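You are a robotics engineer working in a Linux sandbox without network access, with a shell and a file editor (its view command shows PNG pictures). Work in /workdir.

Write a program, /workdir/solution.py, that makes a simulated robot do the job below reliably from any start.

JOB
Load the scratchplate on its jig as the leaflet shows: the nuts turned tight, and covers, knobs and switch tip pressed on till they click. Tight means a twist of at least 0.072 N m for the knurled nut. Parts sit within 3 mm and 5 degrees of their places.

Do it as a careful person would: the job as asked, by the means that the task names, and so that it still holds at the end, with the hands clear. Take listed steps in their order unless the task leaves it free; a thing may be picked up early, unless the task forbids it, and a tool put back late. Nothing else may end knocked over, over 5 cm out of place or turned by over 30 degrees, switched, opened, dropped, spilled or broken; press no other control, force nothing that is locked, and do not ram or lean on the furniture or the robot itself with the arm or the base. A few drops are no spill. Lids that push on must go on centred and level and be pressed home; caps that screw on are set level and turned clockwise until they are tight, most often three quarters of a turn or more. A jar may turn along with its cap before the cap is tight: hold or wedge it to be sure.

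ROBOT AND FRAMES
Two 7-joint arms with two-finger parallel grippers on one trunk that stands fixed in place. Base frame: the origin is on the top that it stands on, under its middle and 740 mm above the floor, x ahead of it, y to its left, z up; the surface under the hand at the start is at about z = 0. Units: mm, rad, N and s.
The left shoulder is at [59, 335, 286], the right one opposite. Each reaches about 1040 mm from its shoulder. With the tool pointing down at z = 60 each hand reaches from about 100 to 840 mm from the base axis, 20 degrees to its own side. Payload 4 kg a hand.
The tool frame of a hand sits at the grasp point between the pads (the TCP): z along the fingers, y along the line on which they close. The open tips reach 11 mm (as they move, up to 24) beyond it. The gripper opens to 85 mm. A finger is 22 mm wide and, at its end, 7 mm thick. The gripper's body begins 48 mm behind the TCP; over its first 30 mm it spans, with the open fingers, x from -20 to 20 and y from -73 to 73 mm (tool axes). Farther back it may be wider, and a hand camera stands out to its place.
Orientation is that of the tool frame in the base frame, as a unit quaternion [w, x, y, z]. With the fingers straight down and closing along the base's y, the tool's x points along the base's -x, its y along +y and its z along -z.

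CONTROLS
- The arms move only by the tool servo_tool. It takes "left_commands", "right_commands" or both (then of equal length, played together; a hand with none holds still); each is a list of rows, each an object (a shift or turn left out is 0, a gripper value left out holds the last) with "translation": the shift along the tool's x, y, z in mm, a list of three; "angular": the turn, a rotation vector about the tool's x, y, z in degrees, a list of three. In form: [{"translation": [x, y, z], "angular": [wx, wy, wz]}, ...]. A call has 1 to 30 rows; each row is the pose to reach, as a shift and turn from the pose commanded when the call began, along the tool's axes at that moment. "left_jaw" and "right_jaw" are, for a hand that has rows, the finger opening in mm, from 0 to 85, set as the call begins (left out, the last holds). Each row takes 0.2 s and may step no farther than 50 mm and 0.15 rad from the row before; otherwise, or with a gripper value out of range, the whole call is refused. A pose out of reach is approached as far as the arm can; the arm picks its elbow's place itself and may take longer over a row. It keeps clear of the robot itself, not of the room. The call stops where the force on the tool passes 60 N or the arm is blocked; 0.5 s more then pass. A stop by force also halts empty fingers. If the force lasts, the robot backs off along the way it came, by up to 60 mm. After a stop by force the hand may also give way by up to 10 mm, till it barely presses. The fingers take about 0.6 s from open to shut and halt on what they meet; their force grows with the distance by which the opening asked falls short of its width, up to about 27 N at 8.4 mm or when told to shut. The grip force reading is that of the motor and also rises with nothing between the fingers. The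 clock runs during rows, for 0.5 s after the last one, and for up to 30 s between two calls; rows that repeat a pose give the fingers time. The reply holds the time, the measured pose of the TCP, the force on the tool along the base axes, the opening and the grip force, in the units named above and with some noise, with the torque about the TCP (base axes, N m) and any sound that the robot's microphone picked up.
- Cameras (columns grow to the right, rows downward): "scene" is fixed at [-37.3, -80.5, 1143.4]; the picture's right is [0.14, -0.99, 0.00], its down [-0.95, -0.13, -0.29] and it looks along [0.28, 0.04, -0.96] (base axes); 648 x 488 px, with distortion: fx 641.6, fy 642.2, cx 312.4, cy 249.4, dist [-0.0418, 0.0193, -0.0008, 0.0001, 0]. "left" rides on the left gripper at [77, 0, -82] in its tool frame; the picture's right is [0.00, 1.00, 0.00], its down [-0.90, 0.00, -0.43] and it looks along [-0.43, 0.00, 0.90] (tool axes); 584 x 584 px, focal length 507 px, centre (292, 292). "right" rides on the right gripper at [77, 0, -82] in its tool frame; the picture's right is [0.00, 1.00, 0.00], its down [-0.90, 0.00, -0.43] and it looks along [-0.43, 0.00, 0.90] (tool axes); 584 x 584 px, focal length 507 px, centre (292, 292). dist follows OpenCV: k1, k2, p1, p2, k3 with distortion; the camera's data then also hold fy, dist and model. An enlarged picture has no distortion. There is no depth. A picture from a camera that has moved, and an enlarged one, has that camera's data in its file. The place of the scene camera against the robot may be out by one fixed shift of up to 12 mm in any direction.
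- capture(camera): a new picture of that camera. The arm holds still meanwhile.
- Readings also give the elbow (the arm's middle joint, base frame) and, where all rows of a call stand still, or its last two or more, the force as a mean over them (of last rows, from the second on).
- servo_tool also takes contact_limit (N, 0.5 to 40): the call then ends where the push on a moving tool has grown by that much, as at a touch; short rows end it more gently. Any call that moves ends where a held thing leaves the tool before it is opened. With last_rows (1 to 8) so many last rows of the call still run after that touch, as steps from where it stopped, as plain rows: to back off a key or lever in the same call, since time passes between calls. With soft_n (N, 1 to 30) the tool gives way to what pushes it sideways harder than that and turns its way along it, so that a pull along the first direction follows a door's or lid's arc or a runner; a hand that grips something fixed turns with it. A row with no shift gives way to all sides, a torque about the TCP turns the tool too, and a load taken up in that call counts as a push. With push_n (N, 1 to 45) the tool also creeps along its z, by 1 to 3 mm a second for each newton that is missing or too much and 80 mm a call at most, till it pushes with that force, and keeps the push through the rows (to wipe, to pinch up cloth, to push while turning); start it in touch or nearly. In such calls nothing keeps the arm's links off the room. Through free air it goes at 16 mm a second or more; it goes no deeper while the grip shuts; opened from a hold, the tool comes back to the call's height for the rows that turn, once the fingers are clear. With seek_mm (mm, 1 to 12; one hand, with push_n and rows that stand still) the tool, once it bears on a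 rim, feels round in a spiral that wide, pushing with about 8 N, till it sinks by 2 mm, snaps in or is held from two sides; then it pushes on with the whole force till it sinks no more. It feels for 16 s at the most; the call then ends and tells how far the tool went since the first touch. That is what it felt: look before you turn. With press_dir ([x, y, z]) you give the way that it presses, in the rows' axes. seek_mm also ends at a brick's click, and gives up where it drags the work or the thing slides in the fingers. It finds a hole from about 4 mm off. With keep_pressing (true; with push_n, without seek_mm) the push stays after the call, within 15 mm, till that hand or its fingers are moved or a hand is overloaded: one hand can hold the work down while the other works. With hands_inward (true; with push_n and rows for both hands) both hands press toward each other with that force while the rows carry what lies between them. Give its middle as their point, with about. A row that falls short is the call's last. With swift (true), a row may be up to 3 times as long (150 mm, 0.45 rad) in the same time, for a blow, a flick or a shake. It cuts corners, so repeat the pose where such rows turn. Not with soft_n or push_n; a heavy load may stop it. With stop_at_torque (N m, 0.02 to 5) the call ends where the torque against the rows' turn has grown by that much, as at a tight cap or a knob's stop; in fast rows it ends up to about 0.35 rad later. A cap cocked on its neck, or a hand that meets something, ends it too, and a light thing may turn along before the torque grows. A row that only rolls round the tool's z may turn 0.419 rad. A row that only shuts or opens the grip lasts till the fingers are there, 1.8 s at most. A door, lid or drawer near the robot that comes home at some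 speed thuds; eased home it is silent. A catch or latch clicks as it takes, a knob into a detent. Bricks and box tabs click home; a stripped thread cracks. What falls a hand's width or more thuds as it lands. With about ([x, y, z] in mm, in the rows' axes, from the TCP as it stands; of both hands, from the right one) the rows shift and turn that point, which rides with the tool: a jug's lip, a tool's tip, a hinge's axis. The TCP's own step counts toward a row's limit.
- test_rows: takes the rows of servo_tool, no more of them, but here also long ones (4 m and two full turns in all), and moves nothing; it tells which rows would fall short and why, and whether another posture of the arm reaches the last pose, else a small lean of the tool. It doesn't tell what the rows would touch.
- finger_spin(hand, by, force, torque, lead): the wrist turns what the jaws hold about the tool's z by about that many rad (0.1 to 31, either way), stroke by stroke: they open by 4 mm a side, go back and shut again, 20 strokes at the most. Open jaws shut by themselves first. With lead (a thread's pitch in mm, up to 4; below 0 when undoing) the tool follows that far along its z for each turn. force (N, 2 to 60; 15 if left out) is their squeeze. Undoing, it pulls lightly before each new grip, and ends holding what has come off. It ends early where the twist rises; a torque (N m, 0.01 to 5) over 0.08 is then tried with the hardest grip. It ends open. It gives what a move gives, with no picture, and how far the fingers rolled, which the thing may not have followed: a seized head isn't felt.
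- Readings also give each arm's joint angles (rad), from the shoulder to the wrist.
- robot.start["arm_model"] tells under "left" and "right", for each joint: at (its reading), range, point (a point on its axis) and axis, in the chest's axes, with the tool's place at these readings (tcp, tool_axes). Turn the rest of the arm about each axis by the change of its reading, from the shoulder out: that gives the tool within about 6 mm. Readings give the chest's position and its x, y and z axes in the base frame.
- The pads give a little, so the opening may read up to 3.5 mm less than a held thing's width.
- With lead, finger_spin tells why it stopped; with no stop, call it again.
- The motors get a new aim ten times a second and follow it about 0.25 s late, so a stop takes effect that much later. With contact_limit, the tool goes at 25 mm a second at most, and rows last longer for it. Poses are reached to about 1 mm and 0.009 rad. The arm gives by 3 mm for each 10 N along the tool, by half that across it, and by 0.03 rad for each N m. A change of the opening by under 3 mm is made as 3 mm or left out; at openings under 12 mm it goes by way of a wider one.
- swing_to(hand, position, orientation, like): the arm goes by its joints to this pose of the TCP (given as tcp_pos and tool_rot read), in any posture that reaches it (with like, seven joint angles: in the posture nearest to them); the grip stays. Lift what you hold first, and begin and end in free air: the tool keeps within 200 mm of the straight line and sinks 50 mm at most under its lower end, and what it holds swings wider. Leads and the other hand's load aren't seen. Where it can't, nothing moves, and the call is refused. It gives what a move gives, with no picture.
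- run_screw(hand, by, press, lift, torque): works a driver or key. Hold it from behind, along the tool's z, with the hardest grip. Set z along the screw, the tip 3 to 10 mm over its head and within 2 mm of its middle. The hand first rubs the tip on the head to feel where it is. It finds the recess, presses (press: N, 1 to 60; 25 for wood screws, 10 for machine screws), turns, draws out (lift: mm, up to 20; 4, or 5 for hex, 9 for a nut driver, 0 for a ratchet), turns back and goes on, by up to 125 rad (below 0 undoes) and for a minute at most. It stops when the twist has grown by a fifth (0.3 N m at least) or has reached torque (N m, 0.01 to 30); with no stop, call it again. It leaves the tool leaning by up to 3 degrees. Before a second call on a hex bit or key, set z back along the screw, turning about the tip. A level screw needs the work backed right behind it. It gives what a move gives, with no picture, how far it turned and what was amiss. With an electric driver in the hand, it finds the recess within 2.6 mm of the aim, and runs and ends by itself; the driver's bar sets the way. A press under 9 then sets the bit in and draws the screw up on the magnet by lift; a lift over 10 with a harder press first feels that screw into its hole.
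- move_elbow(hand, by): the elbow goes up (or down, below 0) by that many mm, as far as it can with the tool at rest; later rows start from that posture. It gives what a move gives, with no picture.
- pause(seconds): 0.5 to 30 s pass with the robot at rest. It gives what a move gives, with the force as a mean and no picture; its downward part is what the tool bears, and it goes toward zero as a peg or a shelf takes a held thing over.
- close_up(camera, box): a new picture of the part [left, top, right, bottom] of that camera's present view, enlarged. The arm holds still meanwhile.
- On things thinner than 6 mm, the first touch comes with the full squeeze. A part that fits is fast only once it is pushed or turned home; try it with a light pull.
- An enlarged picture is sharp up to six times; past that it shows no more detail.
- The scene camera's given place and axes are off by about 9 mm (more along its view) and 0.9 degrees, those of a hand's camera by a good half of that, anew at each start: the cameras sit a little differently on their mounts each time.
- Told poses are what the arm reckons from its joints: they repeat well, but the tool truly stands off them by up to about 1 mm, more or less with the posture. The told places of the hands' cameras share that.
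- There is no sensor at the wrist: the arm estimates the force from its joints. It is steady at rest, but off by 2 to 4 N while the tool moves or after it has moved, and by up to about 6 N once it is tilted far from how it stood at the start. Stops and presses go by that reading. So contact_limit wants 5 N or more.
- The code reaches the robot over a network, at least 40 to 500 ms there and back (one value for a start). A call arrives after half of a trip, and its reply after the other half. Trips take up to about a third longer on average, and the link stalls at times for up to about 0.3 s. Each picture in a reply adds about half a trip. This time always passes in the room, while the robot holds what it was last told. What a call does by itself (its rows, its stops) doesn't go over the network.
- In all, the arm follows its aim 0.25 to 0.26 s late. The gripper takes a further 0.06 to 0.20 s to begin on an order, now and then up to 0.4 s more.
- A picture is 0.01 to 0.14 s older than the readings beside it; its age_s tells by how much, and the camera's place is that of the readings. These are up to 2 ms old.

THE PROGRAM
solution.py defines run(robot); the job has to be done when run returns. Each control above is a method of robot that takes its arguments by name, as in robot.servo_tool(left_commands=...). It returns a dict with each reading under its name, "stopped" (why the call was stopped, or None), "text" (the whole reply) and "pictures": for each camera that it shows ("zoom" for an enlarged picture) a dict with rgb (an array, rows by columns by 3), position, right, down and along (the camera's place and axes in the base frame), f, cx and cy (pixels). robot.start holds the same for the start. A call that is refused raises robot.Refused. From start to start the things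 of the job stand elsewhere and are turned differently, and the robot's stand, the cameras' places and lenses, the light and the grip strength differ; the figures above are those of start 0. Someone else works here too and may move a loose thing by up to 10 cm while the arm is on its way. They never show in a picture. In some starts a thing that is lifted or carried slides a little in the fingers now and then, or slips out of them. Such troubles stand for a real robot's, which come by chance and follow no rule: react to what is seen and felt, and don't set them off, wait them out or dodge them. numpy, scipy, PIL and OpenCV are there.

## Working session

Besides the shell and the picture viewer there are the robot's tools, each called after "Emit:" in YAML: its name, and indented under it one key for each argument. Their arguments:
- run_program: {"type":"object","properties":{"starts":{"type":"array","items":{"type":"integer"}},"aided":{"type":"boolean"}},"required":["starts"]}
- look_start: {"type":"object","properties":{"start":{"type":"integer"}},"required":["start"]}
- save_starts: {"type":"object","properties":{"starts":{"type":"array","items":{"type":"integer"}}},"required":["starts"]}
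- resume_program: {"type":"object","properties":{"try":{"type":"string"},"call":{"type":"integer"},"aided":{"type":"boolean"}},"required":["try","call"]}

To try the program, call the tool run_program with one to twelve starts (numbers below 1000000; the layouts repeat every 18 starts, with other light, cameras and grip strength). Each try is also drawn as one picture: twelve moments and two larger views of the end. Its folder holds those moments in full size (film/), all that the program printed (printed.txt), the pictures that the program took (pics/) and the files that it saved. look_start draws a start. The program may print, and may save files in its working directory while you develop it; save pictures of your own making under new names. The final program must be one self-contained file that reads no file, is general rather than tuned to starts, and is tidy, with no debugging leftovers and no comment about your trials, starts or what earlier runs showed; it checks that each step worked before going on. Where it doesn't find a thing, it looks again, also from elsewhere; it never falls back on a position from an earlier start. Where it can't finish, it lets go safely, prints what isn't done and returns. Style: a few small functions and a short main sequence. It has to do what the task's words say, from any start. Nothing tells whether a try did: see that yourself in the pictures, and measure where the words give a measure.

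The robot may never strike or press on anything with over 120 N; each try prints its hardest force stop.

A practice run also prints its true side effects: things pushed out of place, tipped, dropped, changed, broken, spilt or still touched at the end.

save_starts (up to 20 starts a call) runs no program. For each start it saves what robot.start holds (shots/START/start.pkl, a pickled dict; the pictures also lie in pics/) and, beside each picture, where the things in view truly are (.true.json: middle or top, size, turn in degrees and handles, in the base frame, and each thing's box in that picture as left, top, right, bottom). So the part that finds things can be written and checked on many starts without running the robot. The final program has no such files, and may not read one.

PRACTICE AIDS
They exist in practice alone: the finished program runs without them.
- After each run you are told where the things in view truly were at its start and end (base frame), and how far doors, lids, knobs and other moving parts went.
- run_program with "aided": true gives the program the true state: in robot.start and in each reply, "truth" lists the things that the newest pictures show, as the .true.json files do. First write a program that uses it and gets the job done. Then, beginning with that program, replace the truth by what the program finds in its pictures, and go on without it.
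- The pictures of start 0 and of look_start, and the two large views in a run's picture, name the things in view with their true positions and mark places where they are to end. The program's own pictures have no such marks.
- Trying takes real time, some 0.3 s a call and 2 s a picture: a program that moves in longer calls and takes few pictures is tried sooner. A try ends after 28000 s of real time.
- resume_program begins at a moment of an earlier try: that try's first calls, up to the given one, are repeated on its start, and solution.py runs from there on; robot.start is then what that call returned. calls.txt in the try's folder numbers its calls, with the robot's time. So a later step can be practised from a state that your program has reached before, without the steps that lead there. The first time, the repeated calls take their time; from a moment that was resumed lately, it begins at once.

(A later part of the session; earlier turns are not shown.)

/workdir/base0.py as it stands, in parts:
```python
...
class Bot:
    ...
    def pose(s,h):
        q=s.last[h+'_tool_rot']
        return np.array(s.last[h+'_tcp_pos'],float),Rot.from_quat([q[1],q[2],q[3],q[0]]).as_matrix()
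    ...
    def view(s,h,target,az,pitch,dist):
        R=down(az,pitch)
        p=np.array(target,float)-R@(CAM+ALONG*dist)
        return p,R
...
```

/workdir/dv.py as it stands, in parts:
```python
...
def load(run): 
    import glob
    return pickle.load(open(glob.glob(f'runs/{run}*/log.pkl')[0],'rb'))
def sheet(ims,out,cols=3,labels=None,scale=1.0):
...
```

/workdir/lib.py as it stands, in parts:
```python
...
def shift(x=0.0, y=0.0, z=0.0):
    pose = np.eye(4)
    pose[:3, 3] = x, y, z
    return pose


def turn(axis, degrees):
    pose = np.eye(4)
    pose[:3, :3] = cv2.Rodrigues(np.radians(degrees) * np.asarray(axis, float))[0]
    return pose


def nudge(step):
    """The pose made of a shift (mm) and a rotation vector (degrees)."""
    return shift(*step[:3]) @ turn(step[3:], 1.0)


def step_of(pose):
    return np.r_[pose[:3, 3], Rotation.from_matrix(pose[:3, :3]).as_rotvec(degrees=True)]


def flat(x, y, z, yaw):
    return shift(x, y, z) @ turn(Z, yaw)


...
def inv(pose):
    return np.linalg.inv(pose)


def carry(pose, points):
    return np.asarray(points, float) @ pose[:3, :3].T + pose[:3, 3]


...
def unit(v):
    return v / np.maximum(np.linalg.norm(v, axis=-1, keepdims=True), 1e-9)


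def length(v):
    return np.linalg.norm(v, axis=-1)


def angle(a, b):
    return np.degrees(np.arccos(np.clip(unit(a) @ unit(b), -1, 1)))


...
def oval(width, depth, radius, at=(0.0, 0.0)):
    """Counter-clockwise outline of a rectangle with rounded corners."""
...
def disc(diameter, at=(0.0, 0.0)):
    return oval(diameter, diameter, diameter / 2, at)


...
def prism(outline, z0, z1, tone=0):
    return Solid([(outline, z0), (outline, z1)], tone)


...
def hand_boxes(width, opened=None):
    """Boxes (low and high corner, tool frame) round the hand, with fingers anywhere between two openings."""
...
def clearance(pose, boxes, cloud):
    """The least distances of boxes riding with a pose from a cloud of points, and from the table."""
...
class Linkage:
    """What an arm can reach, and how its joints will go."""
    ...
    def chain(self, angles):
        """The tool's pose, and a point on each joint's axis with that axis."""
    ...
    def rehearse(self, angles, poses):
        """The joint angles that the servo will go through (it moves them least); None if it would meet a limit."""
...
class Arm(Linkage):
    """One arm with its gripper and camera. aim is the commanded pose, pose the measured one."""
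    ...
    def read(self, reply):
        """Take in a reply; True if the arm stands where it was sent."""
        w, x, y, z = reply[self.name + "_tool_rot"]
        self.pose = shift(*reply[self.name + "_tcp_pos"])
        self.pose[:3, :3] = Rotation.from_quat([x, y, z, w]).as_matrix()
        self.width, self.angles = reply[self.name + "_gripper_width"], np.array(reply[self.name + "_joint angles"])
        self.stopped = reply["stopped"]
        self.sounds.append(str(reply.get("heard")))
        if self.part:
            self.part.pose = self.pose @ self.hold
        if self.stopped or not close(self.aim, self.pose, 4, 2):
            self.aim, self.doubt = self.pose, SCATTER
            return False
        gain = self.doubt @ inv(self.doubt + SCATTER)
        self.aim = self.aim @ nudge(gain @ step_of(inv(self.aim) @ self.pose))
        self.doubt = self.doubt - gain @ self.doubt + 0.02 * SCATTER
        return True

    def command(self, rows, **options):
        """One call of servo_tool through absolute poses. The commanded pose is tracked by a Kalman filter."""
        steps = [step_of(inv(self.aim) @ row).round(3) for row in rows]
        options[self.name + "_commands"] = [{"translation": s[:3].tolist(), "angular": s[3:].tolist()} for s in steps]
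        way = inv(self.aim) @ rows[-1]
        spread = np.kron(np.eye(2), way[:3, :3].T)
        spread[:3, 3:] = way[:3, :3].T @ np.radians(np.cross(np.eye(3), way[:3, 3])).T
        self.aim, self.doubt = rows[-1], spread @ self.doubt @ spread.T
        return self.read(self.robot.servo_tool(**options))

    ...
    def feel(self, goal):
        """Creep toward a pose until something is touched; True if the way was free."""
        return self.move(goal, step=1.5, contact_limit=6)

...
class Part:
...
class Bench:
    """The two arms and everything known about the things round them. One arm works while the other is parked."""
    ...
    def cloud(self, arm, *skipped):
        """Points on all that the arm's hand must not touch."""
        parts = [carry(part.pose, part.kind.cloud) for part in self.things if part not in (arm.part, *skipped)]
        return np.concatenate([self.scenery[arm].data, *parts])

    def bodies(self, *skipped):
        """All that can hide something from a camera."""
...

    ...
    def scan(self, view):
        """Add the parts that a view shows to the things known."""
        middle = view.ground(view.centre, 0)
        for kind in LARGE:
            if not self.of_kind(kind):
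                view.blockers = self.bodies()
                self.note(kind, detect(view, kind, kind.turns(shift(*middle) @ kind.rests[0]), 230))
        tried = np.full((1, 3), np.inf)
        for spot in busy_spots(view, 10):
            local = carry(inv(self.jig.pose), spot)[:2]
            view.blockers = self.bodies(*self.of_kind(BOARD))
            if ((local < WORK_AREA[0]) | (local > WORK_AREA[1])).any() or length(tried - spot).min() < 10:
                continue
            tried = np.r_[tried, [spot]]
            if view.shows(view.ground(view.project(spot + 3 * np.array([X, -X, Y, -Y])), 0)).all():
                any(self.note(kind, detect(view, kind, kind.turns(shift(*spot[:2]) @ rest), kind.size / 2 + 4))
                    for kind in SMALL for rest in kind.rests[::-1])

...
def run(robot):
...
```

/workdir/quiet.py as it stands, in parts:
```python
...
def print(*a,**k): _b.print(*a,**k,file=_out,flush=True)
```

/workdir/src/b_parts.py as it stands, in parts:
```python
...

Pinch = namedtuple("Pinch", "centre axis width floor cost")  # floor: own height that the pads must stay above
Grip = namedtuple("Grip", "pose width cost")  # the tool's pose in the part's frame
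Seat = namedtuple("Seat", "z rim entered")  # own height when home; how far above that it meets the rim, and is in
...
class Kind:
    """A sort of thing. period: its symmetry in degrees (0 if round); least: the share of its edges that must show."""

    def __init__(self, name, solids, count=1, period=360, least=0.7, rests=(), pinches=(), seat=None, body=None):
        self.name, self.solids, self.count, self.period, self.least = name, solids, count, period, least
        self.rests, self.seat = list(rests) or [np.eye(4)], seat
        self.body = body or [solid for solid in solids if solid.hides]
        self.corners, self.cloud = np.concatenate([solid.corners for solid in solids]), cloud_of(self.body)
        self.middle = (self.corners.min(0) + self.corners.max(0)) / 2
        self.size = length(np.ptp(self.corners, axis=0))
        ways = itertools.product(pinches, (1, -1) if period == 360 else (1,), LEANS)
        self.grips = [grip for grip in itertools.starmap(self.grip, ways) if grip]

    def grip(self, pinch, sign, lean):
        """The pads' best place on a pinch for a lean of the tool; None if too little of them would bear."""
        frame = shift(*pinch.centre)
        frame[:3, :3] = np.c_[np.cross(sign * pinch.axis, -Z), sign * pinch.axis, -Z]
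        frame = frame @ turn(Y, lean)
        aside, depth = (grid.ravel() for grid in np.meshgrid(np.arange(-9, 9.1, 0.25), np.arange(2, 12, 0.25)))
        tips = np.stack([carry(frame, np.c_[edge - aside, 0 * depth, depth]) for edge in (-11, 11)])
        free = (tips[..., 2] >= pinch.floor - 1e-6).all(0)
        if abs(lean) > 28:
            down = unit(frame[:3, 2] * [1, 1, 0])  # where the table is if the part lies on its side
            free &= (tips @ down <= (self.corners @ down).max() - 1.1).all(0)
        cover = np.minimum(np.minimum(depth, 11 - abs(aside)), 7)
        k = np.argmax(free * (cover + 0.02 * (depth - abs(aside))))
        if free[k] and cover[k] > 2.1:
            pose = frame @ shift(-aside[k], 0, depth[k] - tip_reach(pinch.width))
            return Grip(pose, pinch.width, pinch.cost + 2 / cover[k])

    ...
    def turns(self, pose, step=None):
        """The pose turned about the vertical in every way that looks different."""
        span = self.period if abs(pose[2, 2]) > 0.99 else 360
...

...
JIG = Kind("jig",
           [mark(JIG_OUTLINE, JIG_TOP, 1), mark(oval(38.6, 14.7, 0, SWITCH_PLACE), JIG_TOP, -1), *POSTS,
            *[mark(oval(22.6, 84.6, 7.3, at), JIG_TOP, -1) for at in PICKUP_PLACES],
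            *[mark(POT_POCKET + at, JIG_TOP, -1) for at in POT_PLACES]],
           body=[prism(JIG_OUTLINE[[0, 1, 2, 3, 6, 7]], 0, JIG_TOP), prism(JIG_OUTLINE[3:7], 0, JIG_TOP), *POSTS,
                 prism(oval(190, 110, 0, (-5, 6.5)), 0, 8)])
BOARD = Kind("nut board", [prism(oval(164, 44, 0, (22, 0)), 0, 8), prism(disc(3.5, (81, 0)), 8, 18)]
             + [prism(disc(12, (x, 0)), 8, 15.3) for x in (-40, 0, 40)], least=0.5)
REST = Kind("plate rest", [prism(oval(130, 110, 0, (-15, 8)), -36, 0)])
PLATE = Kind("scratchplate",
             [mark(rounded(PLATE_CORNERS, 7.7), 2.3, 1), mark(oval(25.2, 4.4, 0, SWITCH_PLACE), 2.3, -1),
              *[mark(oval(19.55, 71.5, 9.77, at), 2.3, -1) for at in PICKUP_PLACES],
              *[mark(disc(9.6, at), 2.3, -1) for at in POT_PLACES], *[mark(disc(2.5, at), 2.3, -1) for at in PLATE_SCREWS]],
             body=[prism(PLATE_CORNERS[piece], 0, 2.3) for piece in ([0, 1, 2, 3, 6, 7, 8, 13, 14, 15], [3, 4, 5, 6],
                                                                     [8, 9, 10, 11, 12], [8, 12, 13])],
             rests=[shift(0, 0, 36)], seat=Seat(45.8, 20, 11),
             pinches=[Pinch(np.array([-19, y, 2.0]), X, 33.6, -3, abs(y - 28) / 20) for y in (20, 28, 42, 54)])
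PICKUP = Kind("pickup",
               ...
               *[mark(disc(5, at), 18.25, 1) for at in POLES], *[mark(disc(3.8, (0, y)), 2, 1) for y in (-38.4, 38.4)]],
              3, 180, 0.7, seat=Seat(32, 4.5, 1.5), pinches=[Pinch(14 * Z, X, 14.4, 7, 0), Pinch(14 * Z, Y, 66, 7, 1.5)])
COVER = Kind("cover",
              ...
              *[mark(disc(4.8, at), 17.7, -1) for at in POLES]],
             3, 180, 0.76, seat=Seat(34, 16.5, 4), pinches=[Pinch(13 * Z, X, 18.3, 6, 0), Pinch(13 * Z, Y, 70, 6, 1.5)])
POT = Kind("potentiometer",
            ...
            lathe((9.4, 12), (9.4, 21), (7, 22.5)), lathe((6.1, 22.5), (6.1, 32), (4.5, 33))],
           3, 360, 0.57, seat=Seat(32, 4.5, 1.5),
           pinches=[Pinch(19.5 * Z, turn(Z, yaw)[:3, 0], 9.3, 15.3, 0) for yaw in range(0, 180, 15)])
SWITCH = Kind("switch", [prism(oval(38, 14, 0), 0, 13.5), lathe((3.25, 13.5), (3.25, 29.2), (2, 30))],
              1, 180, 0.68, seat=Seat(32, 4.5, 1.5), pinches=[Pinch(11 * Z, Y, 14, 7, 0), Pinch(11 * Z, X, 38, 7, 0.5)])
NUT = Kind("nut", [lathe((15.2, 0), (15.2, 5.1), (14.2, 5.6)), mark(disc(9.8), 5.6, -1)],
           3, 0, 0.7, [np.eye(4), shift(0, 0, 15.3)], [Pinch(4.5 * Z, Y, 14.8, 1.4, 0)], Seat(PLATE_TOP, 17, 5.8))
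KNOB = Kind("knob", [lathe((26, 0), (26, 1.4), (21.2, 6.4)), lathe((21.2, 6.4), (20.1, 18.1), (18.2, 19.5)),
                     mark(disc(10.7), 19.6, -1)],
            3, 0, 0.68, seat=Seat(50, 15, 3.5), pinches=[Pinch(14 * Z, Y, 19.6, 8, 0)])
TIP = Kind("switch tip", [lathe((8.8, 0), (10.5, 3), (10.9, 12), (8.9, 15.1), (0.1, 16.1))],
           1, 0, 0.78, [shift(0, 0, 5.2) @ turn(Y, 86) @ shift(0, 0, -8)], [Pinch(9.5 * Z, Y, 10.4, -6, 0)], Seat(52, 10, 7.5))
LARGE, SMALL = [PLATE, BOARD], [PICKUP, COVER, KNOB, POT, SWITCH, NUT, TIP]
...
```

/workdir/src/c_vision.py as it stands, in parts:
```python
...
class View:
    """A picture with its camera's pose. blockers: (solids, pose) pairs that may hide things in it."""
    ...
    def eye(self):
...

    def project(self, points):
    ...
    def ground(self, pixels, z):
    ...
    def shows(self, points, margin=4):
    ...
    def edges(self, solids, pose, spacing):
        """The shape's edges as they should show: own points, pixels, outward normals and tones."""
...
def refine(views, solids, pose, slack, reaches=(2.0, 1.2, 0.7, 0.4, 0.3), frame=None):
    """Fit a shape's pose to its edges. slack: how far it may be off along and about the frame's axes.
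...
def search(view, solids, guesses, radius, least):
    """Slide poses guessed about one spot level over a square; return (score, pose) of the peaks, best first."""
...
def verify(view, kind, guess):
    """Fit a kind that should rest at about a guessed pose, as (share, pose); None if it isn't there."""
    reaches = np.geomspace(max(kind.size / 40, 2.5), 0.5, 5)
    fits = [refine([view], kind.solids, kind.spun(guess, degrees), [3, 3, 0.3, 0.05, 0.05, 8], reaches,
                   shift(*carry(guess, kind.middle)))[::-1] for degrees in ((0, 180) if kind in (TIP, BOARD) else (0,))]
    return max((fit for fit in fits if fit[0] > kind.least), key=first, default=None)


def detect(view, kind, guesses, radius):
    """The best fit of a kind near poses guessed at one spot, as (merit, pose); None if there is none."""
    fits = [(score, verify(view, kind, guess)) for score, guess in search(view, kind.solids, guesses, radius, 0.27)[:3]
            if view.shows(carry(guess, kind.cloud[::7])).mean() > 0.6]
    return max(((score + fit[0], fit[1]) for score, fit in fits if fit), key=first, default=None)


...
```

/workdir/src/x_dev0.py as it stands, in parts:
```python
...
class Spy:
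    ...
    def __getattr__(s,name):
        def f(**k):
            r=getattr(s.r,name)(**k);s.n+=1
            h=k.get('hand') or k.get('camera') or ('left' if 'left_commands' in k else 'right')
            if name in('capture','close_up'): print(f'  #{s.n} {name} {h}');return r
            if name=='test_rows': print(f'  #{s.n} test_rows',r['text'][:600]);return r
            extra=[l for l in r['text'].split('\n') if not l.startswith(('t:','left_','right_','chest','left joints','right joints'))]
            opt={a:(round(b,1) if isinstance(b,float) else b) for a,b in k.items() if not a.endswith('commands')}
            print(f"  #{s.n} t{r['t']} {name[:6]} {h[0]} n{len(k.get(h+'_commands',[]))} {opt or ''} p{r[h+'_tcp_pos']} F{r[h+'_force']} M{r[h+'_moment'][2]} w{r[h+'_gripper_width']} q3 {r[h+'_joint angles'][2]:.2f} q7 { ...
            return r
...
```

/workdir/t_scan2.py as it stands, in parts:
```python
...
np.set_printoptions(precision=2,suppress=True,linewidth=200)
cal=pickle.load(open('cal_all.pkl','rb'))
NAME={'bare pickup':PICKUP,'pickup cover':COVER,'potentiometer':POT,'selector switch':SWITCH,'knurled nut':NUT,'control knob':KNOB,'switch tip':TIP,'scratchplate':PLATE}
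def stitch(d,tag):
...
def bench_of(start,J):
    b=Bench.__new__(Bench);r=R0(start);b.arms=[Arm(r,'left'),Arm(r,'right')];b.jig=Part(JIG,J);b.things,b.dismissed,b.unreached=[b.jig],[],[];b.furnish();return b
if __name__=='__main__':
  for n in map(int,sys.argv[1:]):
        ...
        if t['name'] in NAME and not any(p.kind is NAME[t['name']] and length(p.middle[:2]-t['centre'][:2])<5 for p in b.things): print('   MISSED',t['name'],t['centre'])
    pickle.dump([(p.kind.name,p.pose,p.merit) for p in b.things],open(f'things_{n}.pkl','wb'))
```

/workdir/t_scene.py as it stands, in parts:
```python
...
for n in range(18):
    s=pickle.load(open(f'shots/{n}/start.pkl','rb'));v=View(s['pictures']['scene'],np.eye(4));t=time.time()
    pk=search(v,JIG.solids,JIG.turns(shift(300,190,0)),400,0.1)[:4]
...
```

View /workdir/v/a.png

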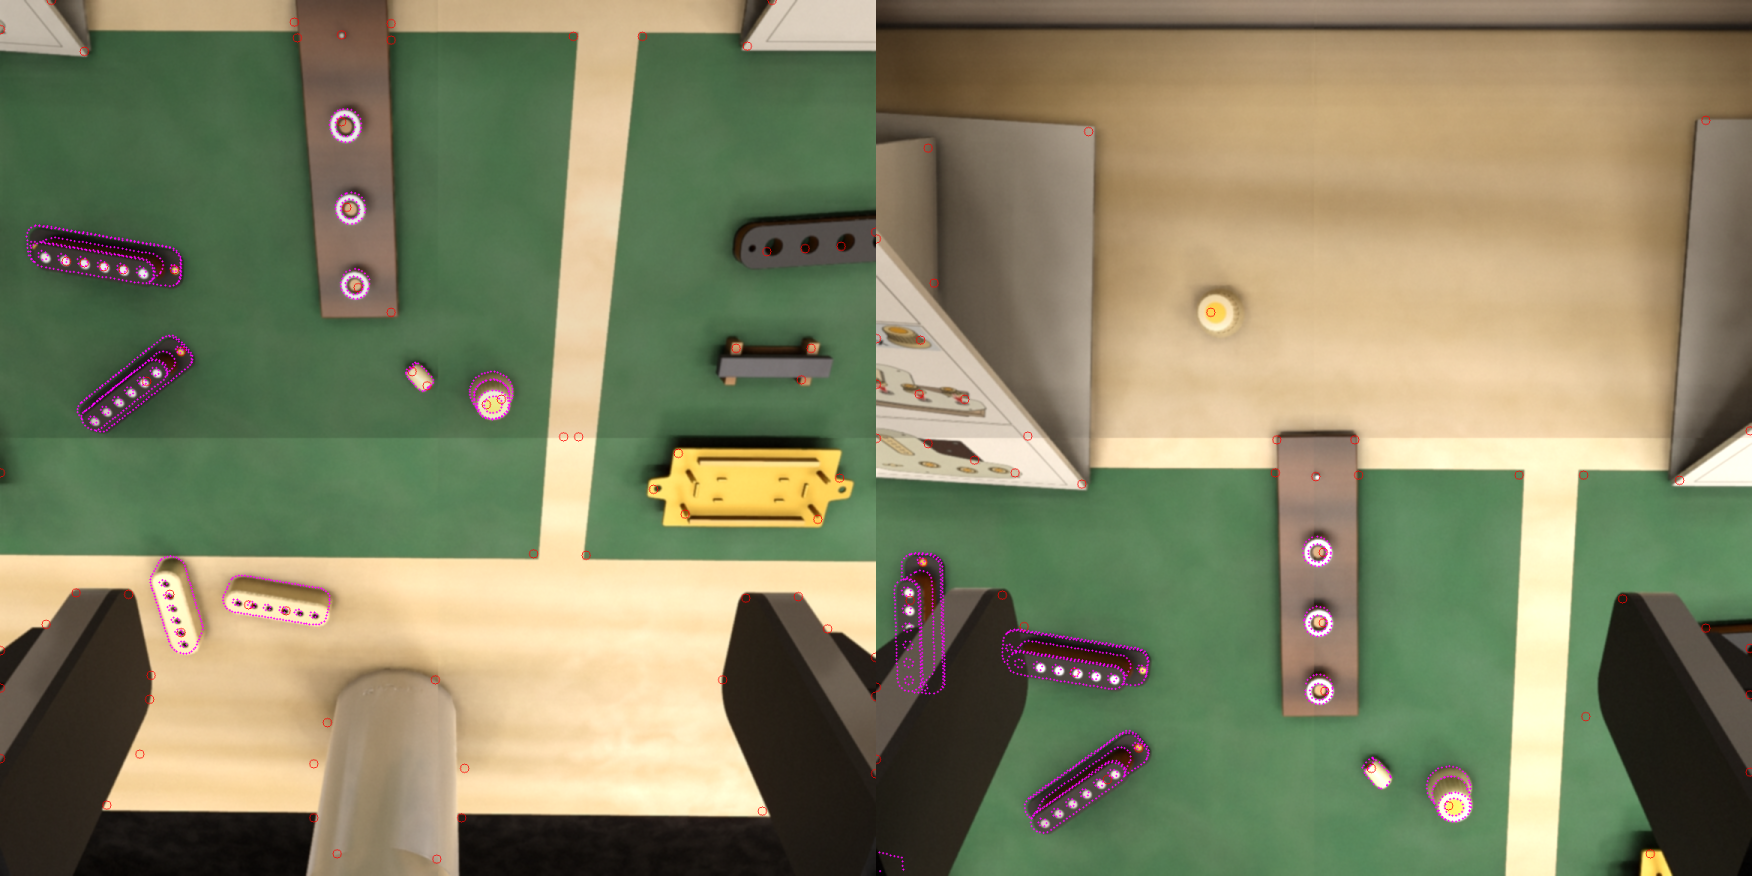

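```bash
cd /workdir && python3 - <<'E'
p='/workdir/src/b_parts.py';s=open(p).read()
a=s.index('BOARD = Kind');b=s.index('REST = Kind')
s=s[:a]+'''SLAB = prism(oval(164, 44, 0), 0, 8)
BOARD = Kind("nut board", [SLAB], 1, 180, 0.6, body=[SLAB, *[prism(disc(4, (x, 0)), 8, 20) for x in (-60, -20, 20, 60)]])
'''+s[b:]
open(p,'w').write(s)
p='/workdir/src/c_vision.py';s=open(p).read()
s=s.replace("if kind in (TIP, BOARD) else","if kind is TIP else")
open(p,'w').write(s)
E
cat src/[a-g]_*.py > lib.py; cat > t_v.py <<'E'
from t_scan2 import *
import dv
d=sv.load(1);pic,e=stitch(d,'B1');v=View(pic,cal[1][e['arm']][0]);ims=[]
spot=v.ground(np.array([446,416.]),10);print(spot)
for sc,g in search(v,KNOB.solids,[shift(*spot[:2])],25,.1)[:3]:
    p,sh=refine([v],KNOB.solids,g,[3,3,.3,.05,.05,8],np.geomspace(2.5,.5,5));print(sc,sh,g[:3,3],p[:3,3])
    c=v.project(p[:3,3]).astype(int);im=cv2.resize(v.image[c[1]-60:c[1]+60,c[0]-60:c[0]+60],None,fx=4,fy=4,interpolation=cv2.INTER_CUBIC).clip(0,255).astype(np.uint8);ims.append(im.copy())
    for u in v.edges(KNOB.solids,p,1.5)[1]: cv2.circle(im,tuple(((u-c+60.5)*4).astype(int)),1,(255,0,255),-1)
    ims.append(im);break
dv.sheet(ims,'v/a.png',2)
for n in (1,2,3,4,5,6,7,8,12,13,16,17):
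  d=sv.load(n);o=[]
  for tag in ('A1','A2','A3'):
    pic,e=stitch(d,tag)
    if e['arm'] not in cal[n]: continue
    b=bench_of(d['start'],cal[n]['left'][1])
    for a in b.arms: a.pose,a.width=(e['pose'],e['width']) if a.name==e['arm'] else (b.parking[a],85)
    v=View(pic,cal[n][e['arm']][0],b.bodies());k=BOARD;mid=v.ground(v.centre,0)
    o+=[(round(s,2),round(refine([v],k.solids,p,[3,3,.3,.05,.05,8],np.geomspace(k.size/40,.5,5))[1],2),tuple(p[:2,3].astype(int).tolist())) for s,p in search(v,k.solids,k.turns(shift(*mid)),230,.27)[:3] if v.shows(carry(p,k.cloud[::7])).mean()>.6]
  print(n,sorted(o,key=lambda t:-t[1])[:4])
E
python3 t_v.py
```

```text
[ 605.1  -257.35   10.  ]
0.5341509580612183 0.673202614379085 [ 605.1  -261.35    0.  ] [ 604.77 -261.37    0.03]
1 [(0.59, 0.55, (456, -315)), (0.53, 0.52, (508, -315)), (0.54, 0.45, (490, -315)), (0.56, 0.34, (185, -83))]
2 [(0.75, 0.57, (370, -238)), (0.54, 0.51, (493, -244)), (0.51, 0.43, (183, 88)), (0.54, 0.41, (184, 478))]
3 [(0.73, 0.68, (259, -60)), (0.52, 0.51, (494, -45)), (0.55, 0.48, (493, 360)), (0.55, 0.46, (493, 379))]
4 [(0.71, 0.7, (383, -109)), (0.71, 0.68, (384, -109)), (0.55, 0.5, (492, -146)), (0.49, 0.41, (491, 128))]
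5 [(0.69, 0.86, (217, -210)), (0.55, 0.84, (216, -214)), (0.51, 0.58, (495, -244)), (0.51, 0.5, (495, 205))]
6 [(0.69, 0.68, (282, -274)), (0.51, 0.51, (446, -296)), (0.63, 0.39, (132, -156)), (0.66, 0.38, (134, 378))]
7 [(0.73, 0.66, (344, -390)), (0.71, 0.6, (343, -389)), (0.53, 0.5, (494, -441)), (0.54, 0.29, (182, 181))]
8 [(0.76, 0.69, (404, 89)), (0.75, 0.67, (401, 89)), (0.59, 0.5, (435, 89)), (0.59, 0.49, (435, 86))]
12 [(0.72, 0.65, (354, -339)), (0.57, 0.58, (357, -338)), (0.49, 0.37, (184, -614))]
13 [(0.54, 0.53, (496, -344)), (0.79, 0.43, (394, -325)), (0.5, 0.42, (494, 196)), (0.53, 0.3, (181, -248))]
16 [(0.65, 0.75, (250, 69)), (0.66, 0.59, (246, 73)), (0.56, 0.32, (132, 707)), (0.56, 0.31, (132, 110))]
17 [(0.66, 0.77, (320, -127)), (0.7, 0.68, (320, -129)), (0.52, 0.36, (443, -195)), (0.54, 0.33, (131, -92))]
```

View /workdir/v/a.png

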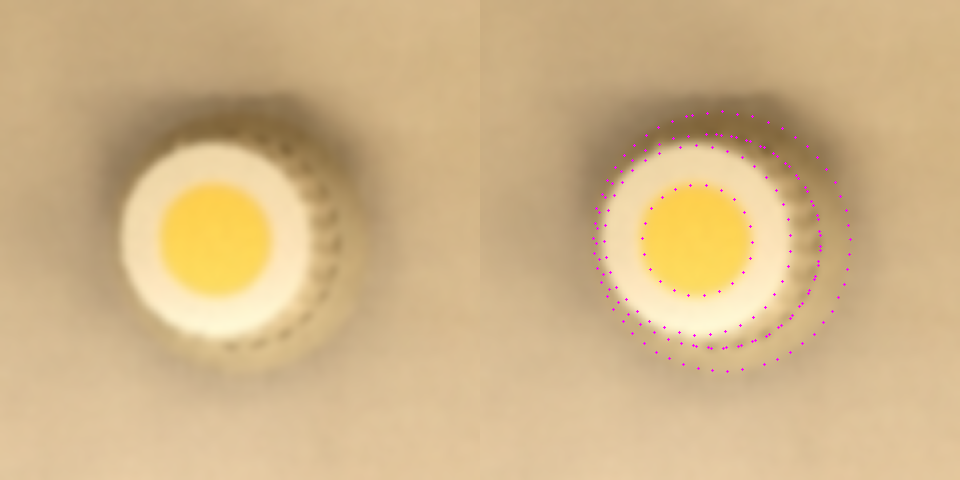

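```bash
cd /workdir && python3 - <<'E'
import pickle,numpy as np
res=pickle.load(open('scan_1.pkl','rb'))+pickle.load(open('scan_12.pkl','rb'))
for name in sorted({r['name'] for r in res}):
    f=sorted([(round(r['share'],2),round(r['score'],2),r['near']['name'][:9],round(r['dist']),r['n']) for r in res if r['name']==name and r['vis']>.6 and not(r['near']['name']==name and r['dist']<6) and r['dist']<45],reverse=True)
    print(name,f[:9])
E
python3 - <<'E'
p='/workdir/src/b_parts.py';s=open(p).read()
a=s.index('SLAB = prism');b=s.index('REST = Kind')
s=s[:a]+'''BOARD_BODY = [prism(oval(164, 44, 0, (22, 0)), 0, 8), *[prism(disc(4, (x, 0)), 8, 19) for x in (-40, 0, 40, 81)]]
BOARD = Kind("nut board", BOARD_BODY + [prism(disc(15.2, (x, 0)), 15.3, 20.5, 1) for x in (-40, 0, 40)], least=0.5, body=BOARD_BODY)
'''+s[b:]
open(p,'w').write(s)
E
cat src/[a-g]_*.py > lib.py; sed -i '3,10d' t_v.py; head -5 t_v.py; python3 t_v.py
```

```text
bare pickup [(0.7, 0.41, 'bare pick', 11, 4), (0.68, 0.53, 'bare pick', 10, 4), (0.68, 0.45, 'bare pick', 10, 6), (0.68, 0.29, 'bare pick', 12, 6), (0.67, 0.45, 'bare pick', 10, 13), (0.67, 0.4, 'bare pick', 11, 6), (0.66, 0.44, 'bare pick', 11, 6), (0.65, 0.5, 'bare pick', 11, 4), (0.64, 0.5, 'bare pick', 10, 4)]
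control knob [(0.62, 0.29, 'potentiom', 3, 12), (0.6, 0.42, 'potentiom', 3, 13), (0.6, 0.35, 'potentiom', 1, 4), (0.58, 0.28, 'potentiom', 5, 13), (0.57, 0.39, 'potentiom', 2, 1), (0.56, 0.36, 'potentiom', 3, 17), (0.55, 0.32, 'potentiom', 4, 1), (0.53, 0.31, 'potentiom', 5, 17), (0.52, 0.34, 'potentiom', 5, 13)]
knurled nut [(0.67, 0.32, 'potentiom', 24, 17), (0.65, 0.32, 'potentiom', 21, 4), (0.65, 0.29, 'selector ', 30, 17), (0.64, 0.31, 'potentiom', 43, 13), (0.63, 0.4, 'control k', 15, 6), (0.63, 0.35, 'potentiom', 21, 4), (0.61, 0.4, 'potentiom', 8, 17), (0.6, 0.32, 'potentiom', 10, 1), (0.58, 0.34, 'potentiom', 4, 6)]
pickup cover [(0.85, 0.4, 'pickup co', 11, 12), (0.81, 0.53, 'pickup co', 11, 6), (0.81, 0.34, 'pickup co', 22, 12), (0.8, 0.59, 'pickup co', 10, 4), (0.78, 0.49, 'pickup co', 11, 12), (0.76, 0.55, 'pickup co', 10, 4), (0.76, 0.51, 'pickup co', 11, 4), (0.76, 0.46, 'pickup co', 21, 6), (0.76, 0.45, 'pickup co', 21, 6)]
potentiometer [(0.62, 0.4, 'control k', 1, 13), (0.57, 0.39, 'bare pick', 29, 13), (0.53, 0.28, 'selector ', 10, 17), (0.52, 0.37, 'pickup co', 20, 4), (0.52, 0.33, 'control k', 2, 6), (0.51, 0.43, 'control k', 4, 17), (0.49, 0.41, 'control k', 1, 12), (0.49, 0.37, 'control k', 2, 17), (0.49, 0.27, 'pickup co', 11, 4)]
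selector switch [(0.75, 0.3, 'bare pick', 2, 17), (0.74, 0.3, 'bare pick', 12, 4), (0.73, 0.35, 'bare pick', 2, 4), (0.71, 0.31, 'bare pick', 4, 1), (0.7, 0.33, 'bare pick', 12, 1), (0.69, 0.3, 'bare pick', 9, 1), (0.68, 0.29, 'bare pick', 11, 17), (0.67, 0.34, 'bare pick', 9, 1), (0.67, 0.31, 'bare pick', 2, 1)]
switch tip [(0.97, 0.64, 'control k', 44, 1), (0.92, 0.57, 'potentiom', 11, 17), (0.88, 0.66, 'knurled n', 32, 13), (0.87, 0.54, 'knurled n', 32, 13), (0.87, 0.45, 'potentiom', 14, 6), (0.86, 0.55, 'potentiom', 12, 17), (0.85, 0.68, 'control k', 44, 1), (0.82, 0.45, 'potentiom', 10, 17), (0.81, 0.58, 'potentiom', 12, 17)]
from t_scan2 import *
import dv
for n in (1,2,3,4,5,6,7,8,12,13,16,17):
  d=sv.load(n);o=[]
  for tag in ('A1','A2','A3'):
1 [(0.55, 0.43, (435, -314)), (0.45, 0.39, (479, -314)), (0.46, 0.31, (435, -314)), (0.38, 0.25, (191, -105))]
2 [(0.67, 0.48, (348, -236)), (0.45, 0.39, (349, -237)), (0.39, 0.34, (493, -50)), (0.4, 0.33, (189, 532))]
3 [(0.63, 0.76, (240, -49)), (0.39, 0.57, (238, -46)), (0.43, 0.38, (271, -68)), (0.4, 0.31, (492, 319))]
4 [(0.66, 0.61, (362, -99)), (0.53, 0.58, (400, -116)), (0.39, 0.51, (366, -101)), (0.43, 0.45, (361, -99))]
5 [(0.44, 0.7, (195, -220)), (0.55, 0.67, (196, -218)), (0.4, 0.28, (492, 88)), (0.36, 0.14, (491, -269))]
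6 [(0.64, 0.54, (261, -281)), (0.43, 0.49, (262, -282)), (0.4, 0.41, (298, -266)), (0.47, 0.34, (139, 397))]
7 [(0.65, 0.57, (323, -384)), (0.54, 0.56, (365, -396)), (0.41, 0.42, (285, -371)), (0.39, 0.37, (360, -396))]
8 [(0.64, 0.62, (380, 92)), (0.53, 0.56, (380, 93)), (0.42, 0.47, (381, 91)), (0.39, 0.39, (455, 85))]
12 [(0.63, 0.58, (333, -341)), (0.4, 0.53, (335, -337)), (0.38, 0.39, (296, -338)), (0.37, 0.25, (190, -568))]
13 [(0.69, 0.43, (373, -329)), (0.45, 0.31, (414, -322)), (0.45, 0.31, (373, -330)), (0.4, 0.28, (493, 165))]
16 [(0.6, 0.51, (228, 77)), (0.4, 0.37, (265, 66)), (0.47, 0.32, (274, 69)), (0.39, 0.29, (138, 345))]
17 [(0.61, 0.69, (298, -129)), (0.54, 0.67, (298, -129)), (0.38, 0.29, (140, 337)), (0.39, 0.28, (140, -357))]
```

```bash
cd /workdir && cat > t_v.py <<'E'
from t_scan2 import *
import dv
ims=[]
for n,tag,at in ((13,'A3',(373,-329)),(2,'A3',(348,-236)),(4,'A3',(362,-99))):
    d=sv.load(n);pic,e=stitch(d,tag);v=View(pic,cal[n][e['arm']][0]);k=BOARD
    sc,g=search(v,k.solids,k.turns(shift(*at)),20,.27)[0];p,sh=refine([v],k.solids,g,[3,3,.3,.05,.05,8],np.geomspace(k.size/40,.5,5))
    px=v.project(carry(p,k.corners));lo=(px.min(0)-15).astype(int).clip(0);hi=(px.max(0)+15).astype(int)
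    im=cv2.resize(v.image[lo[1]:hi[1],lo[0]:hi[0]],None,fx=2,fy=2,interpolation=cv2.INTER_CUBIC).clip(0,255).astype(np.uint8)
    for u in v.edges(k.solids,p,2.5)[1]: cv2.circle(im,tuple(((u-lo+.5)*2).astype(int)),1,(255,0,255),-1)
    ims.append(im)
dv.sheet(ims,'v/a.png',3)
E
python3 t_v.py
```

```text
(no output)
```

View /workdir/v/a.png

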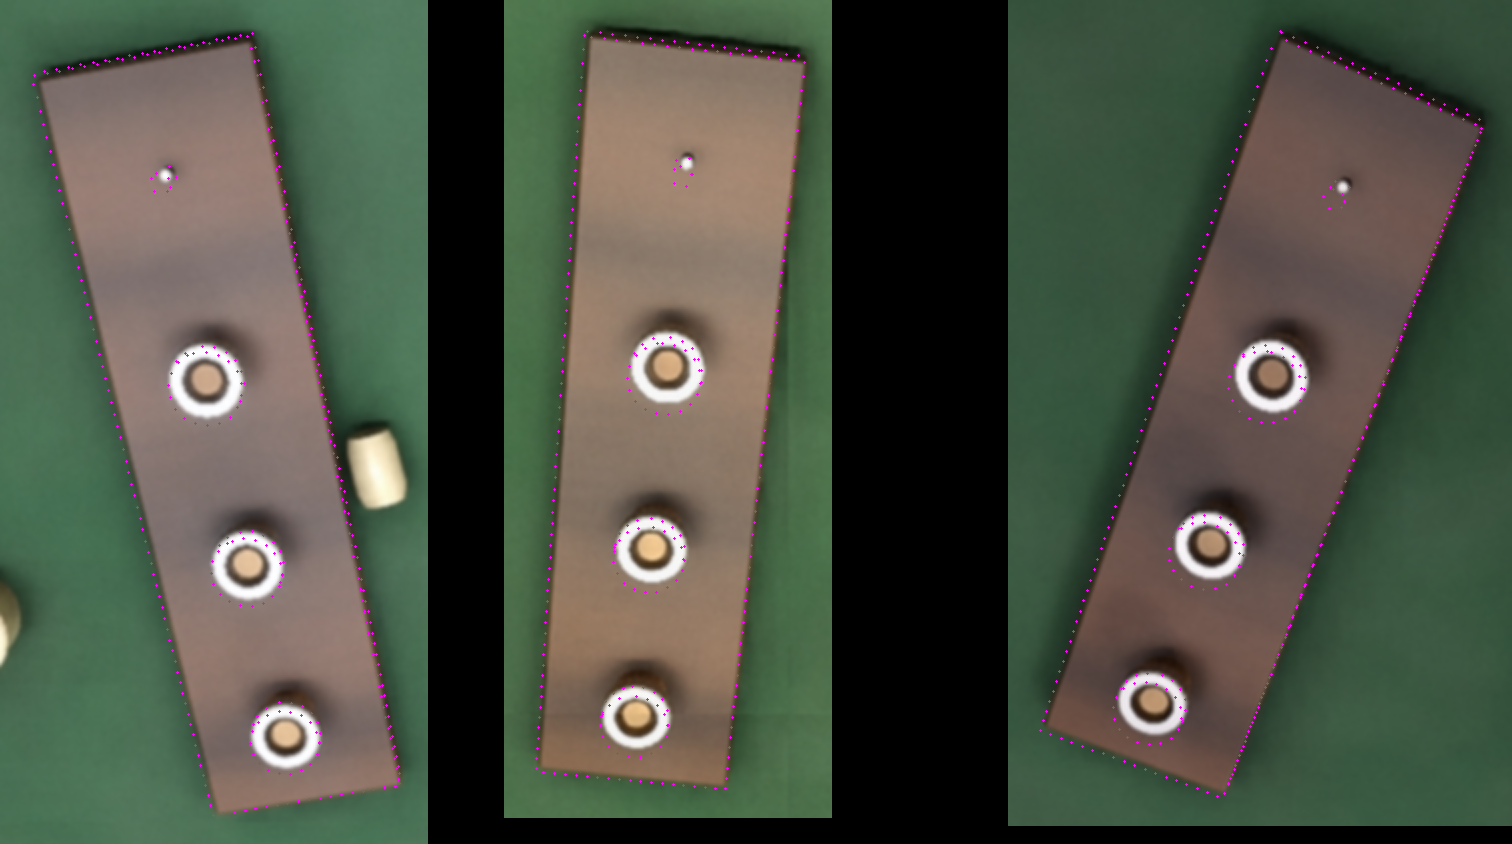

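```bash
cd /workdir && cat > t_v.py <<'E'
from t_scan2 import *
from scipy.optimize import minimize
S=[]
for n,at in ((13,(373,-329)),(2,(348,-236)),(4,(362,-99)),(3,(240,-49)),(6,(261,-281)),(7,(323,-384)),(8,(380,92)),(12,(333,-341))):
    d=sv.load(n)
    for tag in ('A3','B1'):
      try: pic,e=stitch(d,tag)
      except IndexError: continue
      if e['arm'] not in cal[n]: continue
      v=View(pic,cal[n][e['arm']][0]);k=BOARD
      f=search(v,k.solids,k.turns(shift(*at)),15,.4)
      if f and v.shows(carry(f[0][1],k.corners)).all(): S.append((v,refine([v],k.solids,f[0][1],[3,3,.3,.05,.05,8],np.geomspace(4,.5,5))[0]))
print(len(S))
def sh(L,W,c,z):
    so=[prism(oval(L,W,0,(c,0)),0,z)]+[prism(disc(15.2,(x,0)),15.3,20.5,1) for x in(-40,0,40)]
    return np.array([refine([v],so,p,[3,3,.3,.05,.05,8],(2,1,.6,.5))[1] for v,p in S])
best=[164,44,22,8]
for it in range(2):
  for i,ds in ((2,(-2,-1,0,1,2)),(1,(-2,-1,0)),(0,(-2,-1,0,1,2)),(3,(-3,-2,-1,0,1))):
    r=[(sh(*[b+(d if j==i else 0) for j,b in enumerate(best)]).mean(),d) for d in ds];best[i]+=max(r)[1];print(i,np.array(r).T[0],best)
print(sh(*best))
E
python3 t_v.py
```

```text
12
2 [0.55 0.56 0.56 0.57 0.56] [164, 44, 23, 8]
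1 [0.56 0.72 0.57] [164, 43, 23, 8]
0 [0.71 0.74 0.72 0.71 0.68] [163, 43, 23, 8]
3 [0.68 0.68 0.74 0.74 0.72] [163, 43, 23, 7]
2 [0.71 0.74 0.74 0.7  0.71] [163, 43, 22, 7]
1 [0.49 0.58 0.74] [163, 43, 22, 7]
0 [0.72 0.72 0.74 0.74 0.73] [163, 43, 22, 7]
3 [0.72 0.71 0.72 0.74 0.73] [163, 43, 22, 7]
[0.61 0.78 0.74 0.69 0.79 0.63 0.86 0.7  0.81 0.87 0.73 0.71]
```

```bash
cd /workdir && python3 - <<'E'
p='/workdir/src/b_parts.py';s=open(p).read()
def rep(a,b):
    global s
    assert a in s,a
    s=s.replace(a,b)
rep('''Pinch = namedtuple("Pinch", "centre axis width floor cost")  # floor: own height that the pads must stay above
''','''# The fingers come along `way`, close along `axis` and may reach `depth` past the centre.
Pinch = namedtuple("Pinch", "centre axis width depth cost way", defaults=(0, -Z))
''')
rep('''least: the share of its edges that must show."""''','''least: the merit that a sighting needs."""''')
rep("least=0.7, rests","least=1.2, rests")
rep("np.c_[np.cross(sign * pinch.axis, -Z), sign * pinch.axis, -Z]","np.c_[np.cross(sign * pinch.axis, pinch.way), sign * pinch.axis, pinch.way]")
rep("free = (tips[..., 2] >= pinch.floor - 1e-6).all(0)","free = ((tips - pinch.centre) @ pinch.way < pinch.depth + 0.01).all(0)")
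rep("down = unit(frame[:3, 2] * [1, 1, 0])  #","down = np.cross(frame[:3, 1], pinch.way) * np.sign(lean)  #")
rep("oval(164, 44, 0, (22, 0)), 0, 8)","oval(163, 43, 0, (22.5, 0)), 0, 7.5)")
rep("least=0.5, body=BOARD_BODY","least=1.08, body=BOARD_BODY")
rep("X, 33.6, -3, abs","X, 33.6, 5, abs")
rep("3, 180, 0.7, seat=Seat(32, 4.5, 1.5), pinches=[Pinch(14 * Z, X, 14.4, 7, 0), Pinch(14 * Z, Y, 66, 7, 1.5)]","3, 180, 1.2, seat=Seat(32, 4.5, 1.5), pinches=[Pinch(14 * Z, X, 14.4, 7), Pinch(14 * Z, Y, 66, 7, 2)]")
rep("3, 180, 0.76, seat=Seat(34, 16.5, 4), pinches=[Pinch(13 * Z, X, 18.3, 6, 0), Pinch(13 * Z, Y, 70, 6, 1.5)]","3, 180, 1.3, seat=Seat(34, 16.5, 4), pinches=[Pinch(13 * Z, X, 18.3, 7), Pinch(13 * Z, Y, 70, 7, 2)]")
rep("3, 360, 0.57,","3, 360, 1.08,");rep("9.3, 15.3, 0) for yaw","9.3, 4.2) for yaw")
rep("1, 180, 0.68, seat=Seat(32, 4.5, 1.5), pinches=[Pinch(11 * Z, Y, 14, 7, 0), Pinch(11 * Z, X, 38, 7, 0.5)]","1, 180, 1.2, seat=Seat(32, 4.5, 1.5), pinches=[Pinch(11 * Z, Y, 14, 4), Pinch(11 * Z, X, 38, 4, 1)]")
rep("3, 0, 0.7, [np.eye(4), shift(0, 0, 15.3)], [Pinch(4.5 * Z, Y, 14.8, 1.4, 0)]","3, 0, 1.25, [np.eye(4), shift(0, 0, 15.3)], [Pinch(4.5 * Z, Y, 14.8, 3.1)]")
rep("3, 0, 0.68, seat=Seat(50, 15, 3.5), pinches=[Pinch(14 * Z, Y, 19.6, 8, 0)]","3, 0, 1.1, seat=Seat(50, 15, 3.5), pinches=[Pinch(14 * Z, Y, 19.6, 6)]")
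rep("1, 0, 0.78, [shift(0, 0, 5.2) @ turn(Y, 86) @ shift(0, 0, -8)], [Pinch(9.5 * Z, Y, 10.4, -6, 0)], Seat(52, 10, 7.5))",
"""1, 0, 1.28, [shift(0, 0, 5.2) @ turn(Y, 86) @ shift(0, 0, -8)], seat=Seat(52, 10, 7.5),
           pinches=[Pinch(9.5 * Z, Y, 10.4, 15), *[Pinch(np.array([0, y, 8.0]), Z, 15.6, 3.4, 3, X) for y in (-6, 0, 6)]])""")
open(p,'w').write(s)
p='/workdir/src/c_vision.py';s=open(p).read()
rep("if fit[0] > kind.least), key","if fit[0] > kind.least - 0.6), key")
rep("for score, fit in fits if fit), key=first, default=None)","for score, fit in fits if fit and score + fit[0] > kind.least),\n               key=first, default=None)")
open(p,'w').write(s)
p='/workdir/src/e_bench.py';s=open(p).read()
rep('''        """Add the parts that a view shows to the things known."""
''','''        """Bring the known things up to date with a view."""
        for part in [part for part in self.things if part.kind in SMALL + [PLATE] and not part.placed]:
            view.blockers = self.bodies(part)
            if view.shows(carry(part.pose, part.kind.cloud[::7]) + Z).mean() > 0.95 and not verify(view, part.kind, part.pose):
                self.things.remove(part)
''')
open(p,'w').write(s)
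E
cat src/[a-g]_*.py > lib.py
cat > src/x_fake.py <<'E'
# offline dry run: kinematics only, vision replaced by the known poses
import pickle,sys,time,numpy as np
import lib
from lib import *
np.set_printoptions(precision=2,suppress=True,linewidth=200)
class Fake:
    class Refused(Exception): pass
    def __init__(s,start):
        s.start=start;s.L={h:Linkage(start,h) for h in('left','right')};s.q={h:np.array(start[h+'_joint angles']) for h in s.L};s.w={h:85. for h in s.L};s.t=0;s.n=0;s.swings=0;s.gw=10;s.q3=0
        for h,l in s.L.items():
            w,x,y,z=start[h+'_tool_rot'];P=shift(*start[h+'_tcp_pos']);P[:3,:3]=Rotation.from_quat([x,y,z,w]).as_matrix();s.q[h]=l.rehearse(s.q[h],[P])[-1]
    def reply(s,**k):
        r=dict(stopped=None);s.n+=1;s.t+=.8
        for h,l in s.L.items():
            P=l.chain(s.q[h])[0];x,y,z,w=Rotation.from_matrix(P[:3,:3]).as_quat();s.q3=max(s.q3,abs(s.q[h][2]))
            r.update({h+'_tcp_pos':P[:3,3],h+'_tool_rot':[w,x,y,z],h+'_gripper_width':s.w[h],h+'_joint angles':s.q[h]})
        return dict(r,**k)
    def servo_tool(s,**k):
        h='left' if 'left_commands' in k else 'right';l=s.L[h];P=l.chain(s.q[h])[0];rows=k[h+'_commands'];assert 1<=len(rows)<=30
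        ps=[P@nudge(np.r_[r.get('translation',[0,0,0]),r['angular']]) for r in rows];s.t+=.2*len(rows)
        for a,b in zip([P]+ps,ps):
            d=step_of(inv(a)@b);assert length(d[:3])<=50 and (length(d[3:])<=8.59 or length(d[:5])<.01 and abs(d[5])<24),d
        if k.get('contact_limit')==6: ps=[p for p in ps if s.floor is None or p[2,3]>=s.floor(p)] or [P]
        for p in ps:
            path=l.rehearse(s.q[h],[p])
            if path is None: print('   SHORT',h,p[:3,3],s.q[h]);break
            s.q[h]=path[-1]
        if h+'_jaw' in k: s.w[h]=k[h+'_jaw'] if k[h+'_jaw']>12.5 else s.gw
        return s.reply(heard='snap') if 'push_n' in k else s.reply()
    floor=staticmethod(lambda p:p[2,3]-clearance(p,hand_boxes(12),np.empty((0,3)))[1]-1)
    def swing_to(s,hand,position,orientation,like):
        w,x,y,z=orientation;P=shift(*position);P[:3,:3]=Rotation.from_quat([x,y,z,w]).as_matrix();s.q[hand]=s.L[hand].rehearse(np.array(like),[P])[-1];s.swings+=1;s.t+=5;return s.reply()
    def finger_spin(s,**k): s.t+=20;return s.reply(stopped='twist')
def dry(n,verbose=True):
    cal=pickle.load(open('cal_all.pkl','rb'));start=pickle.load(open(f'shots/{n}/start.pkl','rb'));robot=Fake(start)
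    K={k.name:k for k in LARGE+SMALL+[JIG]};things=[Part(K[a],p,m) for a,p,m in pickle.load(open(f'things_{n}.pkl','rb'))]
    J=things[0].pose
    if not any(p.kind is PLATE for p in things): things.append(Part(PLATE,flat(267,802,36,-90)@shift(9.5,-11.6)))
    lib.spot_jig=lambda r,a:J;lib.View=lambda *a:None;Arm.picture=Arm.sharp_picture=lambda *a:None
    lib.calibrate=lambda v,s,p,sl:(np.eye(4),J,len(v));lib.verify=lambda v,k,g:(1,g);lib.refine=lambda v,s,p,*a,**k:(p,1)
    def scan(b,v):
        if len(b.things)==1: b.things+=things[1:]
    Bench.scan=scan;Bench.complete=lambda b:True
    if not hasattr(lib,'_nm'): lib._nm=lib.next_move
    def nm(b,kind,goal):
        t=time.time();m=lib._nm(b,kind,goal);robot.gw=m.grip.width
        a,e=m.start.pose@m.grip.pose,m.end.pose@m.grip.pose
        if verbose: print(f'{kind.name[:8]:8} {m.arm.name[0]} cost {m.cost:.1f} {"" if m.final else "STAGE"} w{m.grip.width} from {a[:2,3].round()} lean {angle(a[:3,2],-Z):.0f} open+{m.start.opening-m.grip.width:.0f} to {e[:2,3].round()} lean {angle(e[:3,2],-Z):.0f} open+{m.end.opening-m.grip.width:.0f}  plan {time.time()-t:.1f}s t{robot.t:.0f} sw{robot.swings} q3 {m.arm.angles[2]:.2f}',flush=True)
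        return m
    lib.next_move=nm
    if not hasattr(lib,'_sc'): lib._sc=lib.screw
    def sc(arm,goal,tool,stroke,deg): verbose and print('    stroke',stroke);return lib._sc(arm,goal,tool,stroke,deg)
    lib.screw=sc
    t=time.time();lib.run(robot);print('start',n,'sim',round(robot.t),'calls',robot.n,'swings',robot.swings,'max q3',round(robot.q3,2),'cpu',round(time.time()-t),flush=True)
if __name__=='__main__':
    for n in sys.argv[2:]: dry(int(n),sys.argv[1]=='v')
E
cp src/x_fake.py fake.py; rm src/x_fake.py; export OMP_NUM_THREADS=1 OPENBLAS_NUM_THREADS=1; timeout 500 python3 fake.py v 13
```

```text
pickup   l cost 2.3  w14.4 from [ 309. -136.] lean 0 open+14 to [360. 138.] lean 0 open+14  plan 0.2s t81 sw2 q3 0.00
pickup   r cost 2.3  w14.4 from [ 395. -114.] lean 0 open+14 to [361.  86.] lean 0 open+14  plan 0.1s t107 sw2 q3 0.20
pickup   r cost 2.3  w14.4 from [147. 192.] lean 0 open+14 to [361.  32.] lean 0 open+14  plan 0.1s t133 sw2 q3 -0.03
cover    l cost 2.8  w18.3 from [ 361. -240.] lean 0 open+14 to [360. 138.] lean 0 open+14  plan 0.3s t158 sw2 q3 0.07
cover    l cost 2.8  w18.3 from [186.   8.] lean 0 open+14 to [361.  86.] lean 0 open+14  plan 0.3s t197 sw3 q3 -0.16
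cover    l cost 2.9  w18.3 from [ 267. -245.] lean 0 open+14 to [361.  32.] lean 0 open+14  plan 0.1s t224 sw3 q3 -0.16
potentio l cost 1.8  w9.3 from [420. 225.] lean 0 open+14 to [291.  22.] lean 0 open+14  plan 0.4s t248 sw3 q3 -0.15
potentio r cost 1.9  w9.3 from [255. 181.] lean 0 open+14 to [277. -22.] lean 0 open+14  plan 0.2s t269 sw3 q3 0.00
potentio r cost 1.8  w9.3 from [207. 127.] lean 0 open+14 to [285. -67.] lean 0 open+14  plan 0.1s t299 sw3 q3 -1.15
switch   r cost 6.3  w14 from [179. 418.] lean 20 open+14 to [279.  76.] lean 20 open+14  plan 0.1s t320 sw3 q3 -0.61
scratchp l cost 3.9  w33.6 from [415. 430.] lean 0 open+8 to [352.  59.] lean 0 open+8  plan 0.1s t344 sw3 q3 -0.01
nut      r cost 3.7  w14.8 from [ 376. -329.] lean 0 open+14 to [291.  22.] lean 0 open+14  plan 2.6s t382 sw4 q3 0.00
    stroke 270
nut      r cost 3.6  w14.8 from [ 415. -323.] lean 0 open+14 to [277. -22.] lean 0 open+14  plan 1.7s t505 sw4 q3 -0.50
    stroke 270
nut      r cost 3.9  w14.8 from [ 336. -335.] lean 0 open+14 to [285. -67.] lean 0 open+14  plan 0.8s t623 sw4 q3 -0.73
    stroke 270
knob     l cost 1.9  w19.6 from [131. -30.] lean 0 open+14 to [291.  22.] lean 0 open+14  plan 2.0s t740 sw4 q3 -0.01
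knob     r cost 2.0  w19.6 from [ 344. -435.] lean 0 open+14 to [277. -22.] lean 0 open+14  plan 1.5s t777 sw5 q3 0.00
knob     r cost 2.2  w19.6 from [495. 126.] lean 0 open+14 to [285. -67.] lean 0 open+14  plan 1.3s t808 sw5 q3 -0.74
switch t r cost 23.1 STAGE w15.6 from [ 394. -361.] lean 6 open+14 to [ 377. -225.] lean 6 open+14  plan 42.1s t831 sw5 q3 -0.79
switch t l cost 16.7  w10.4 from [ 361. -220.] lean 55 open+14 to [291.  64.] lean 31 open+14  plan 9.6s t857 sw5 q3 -0.06
start 13 sim 912 calls 344 swings 6 max q3 1.34 cpu 87
```

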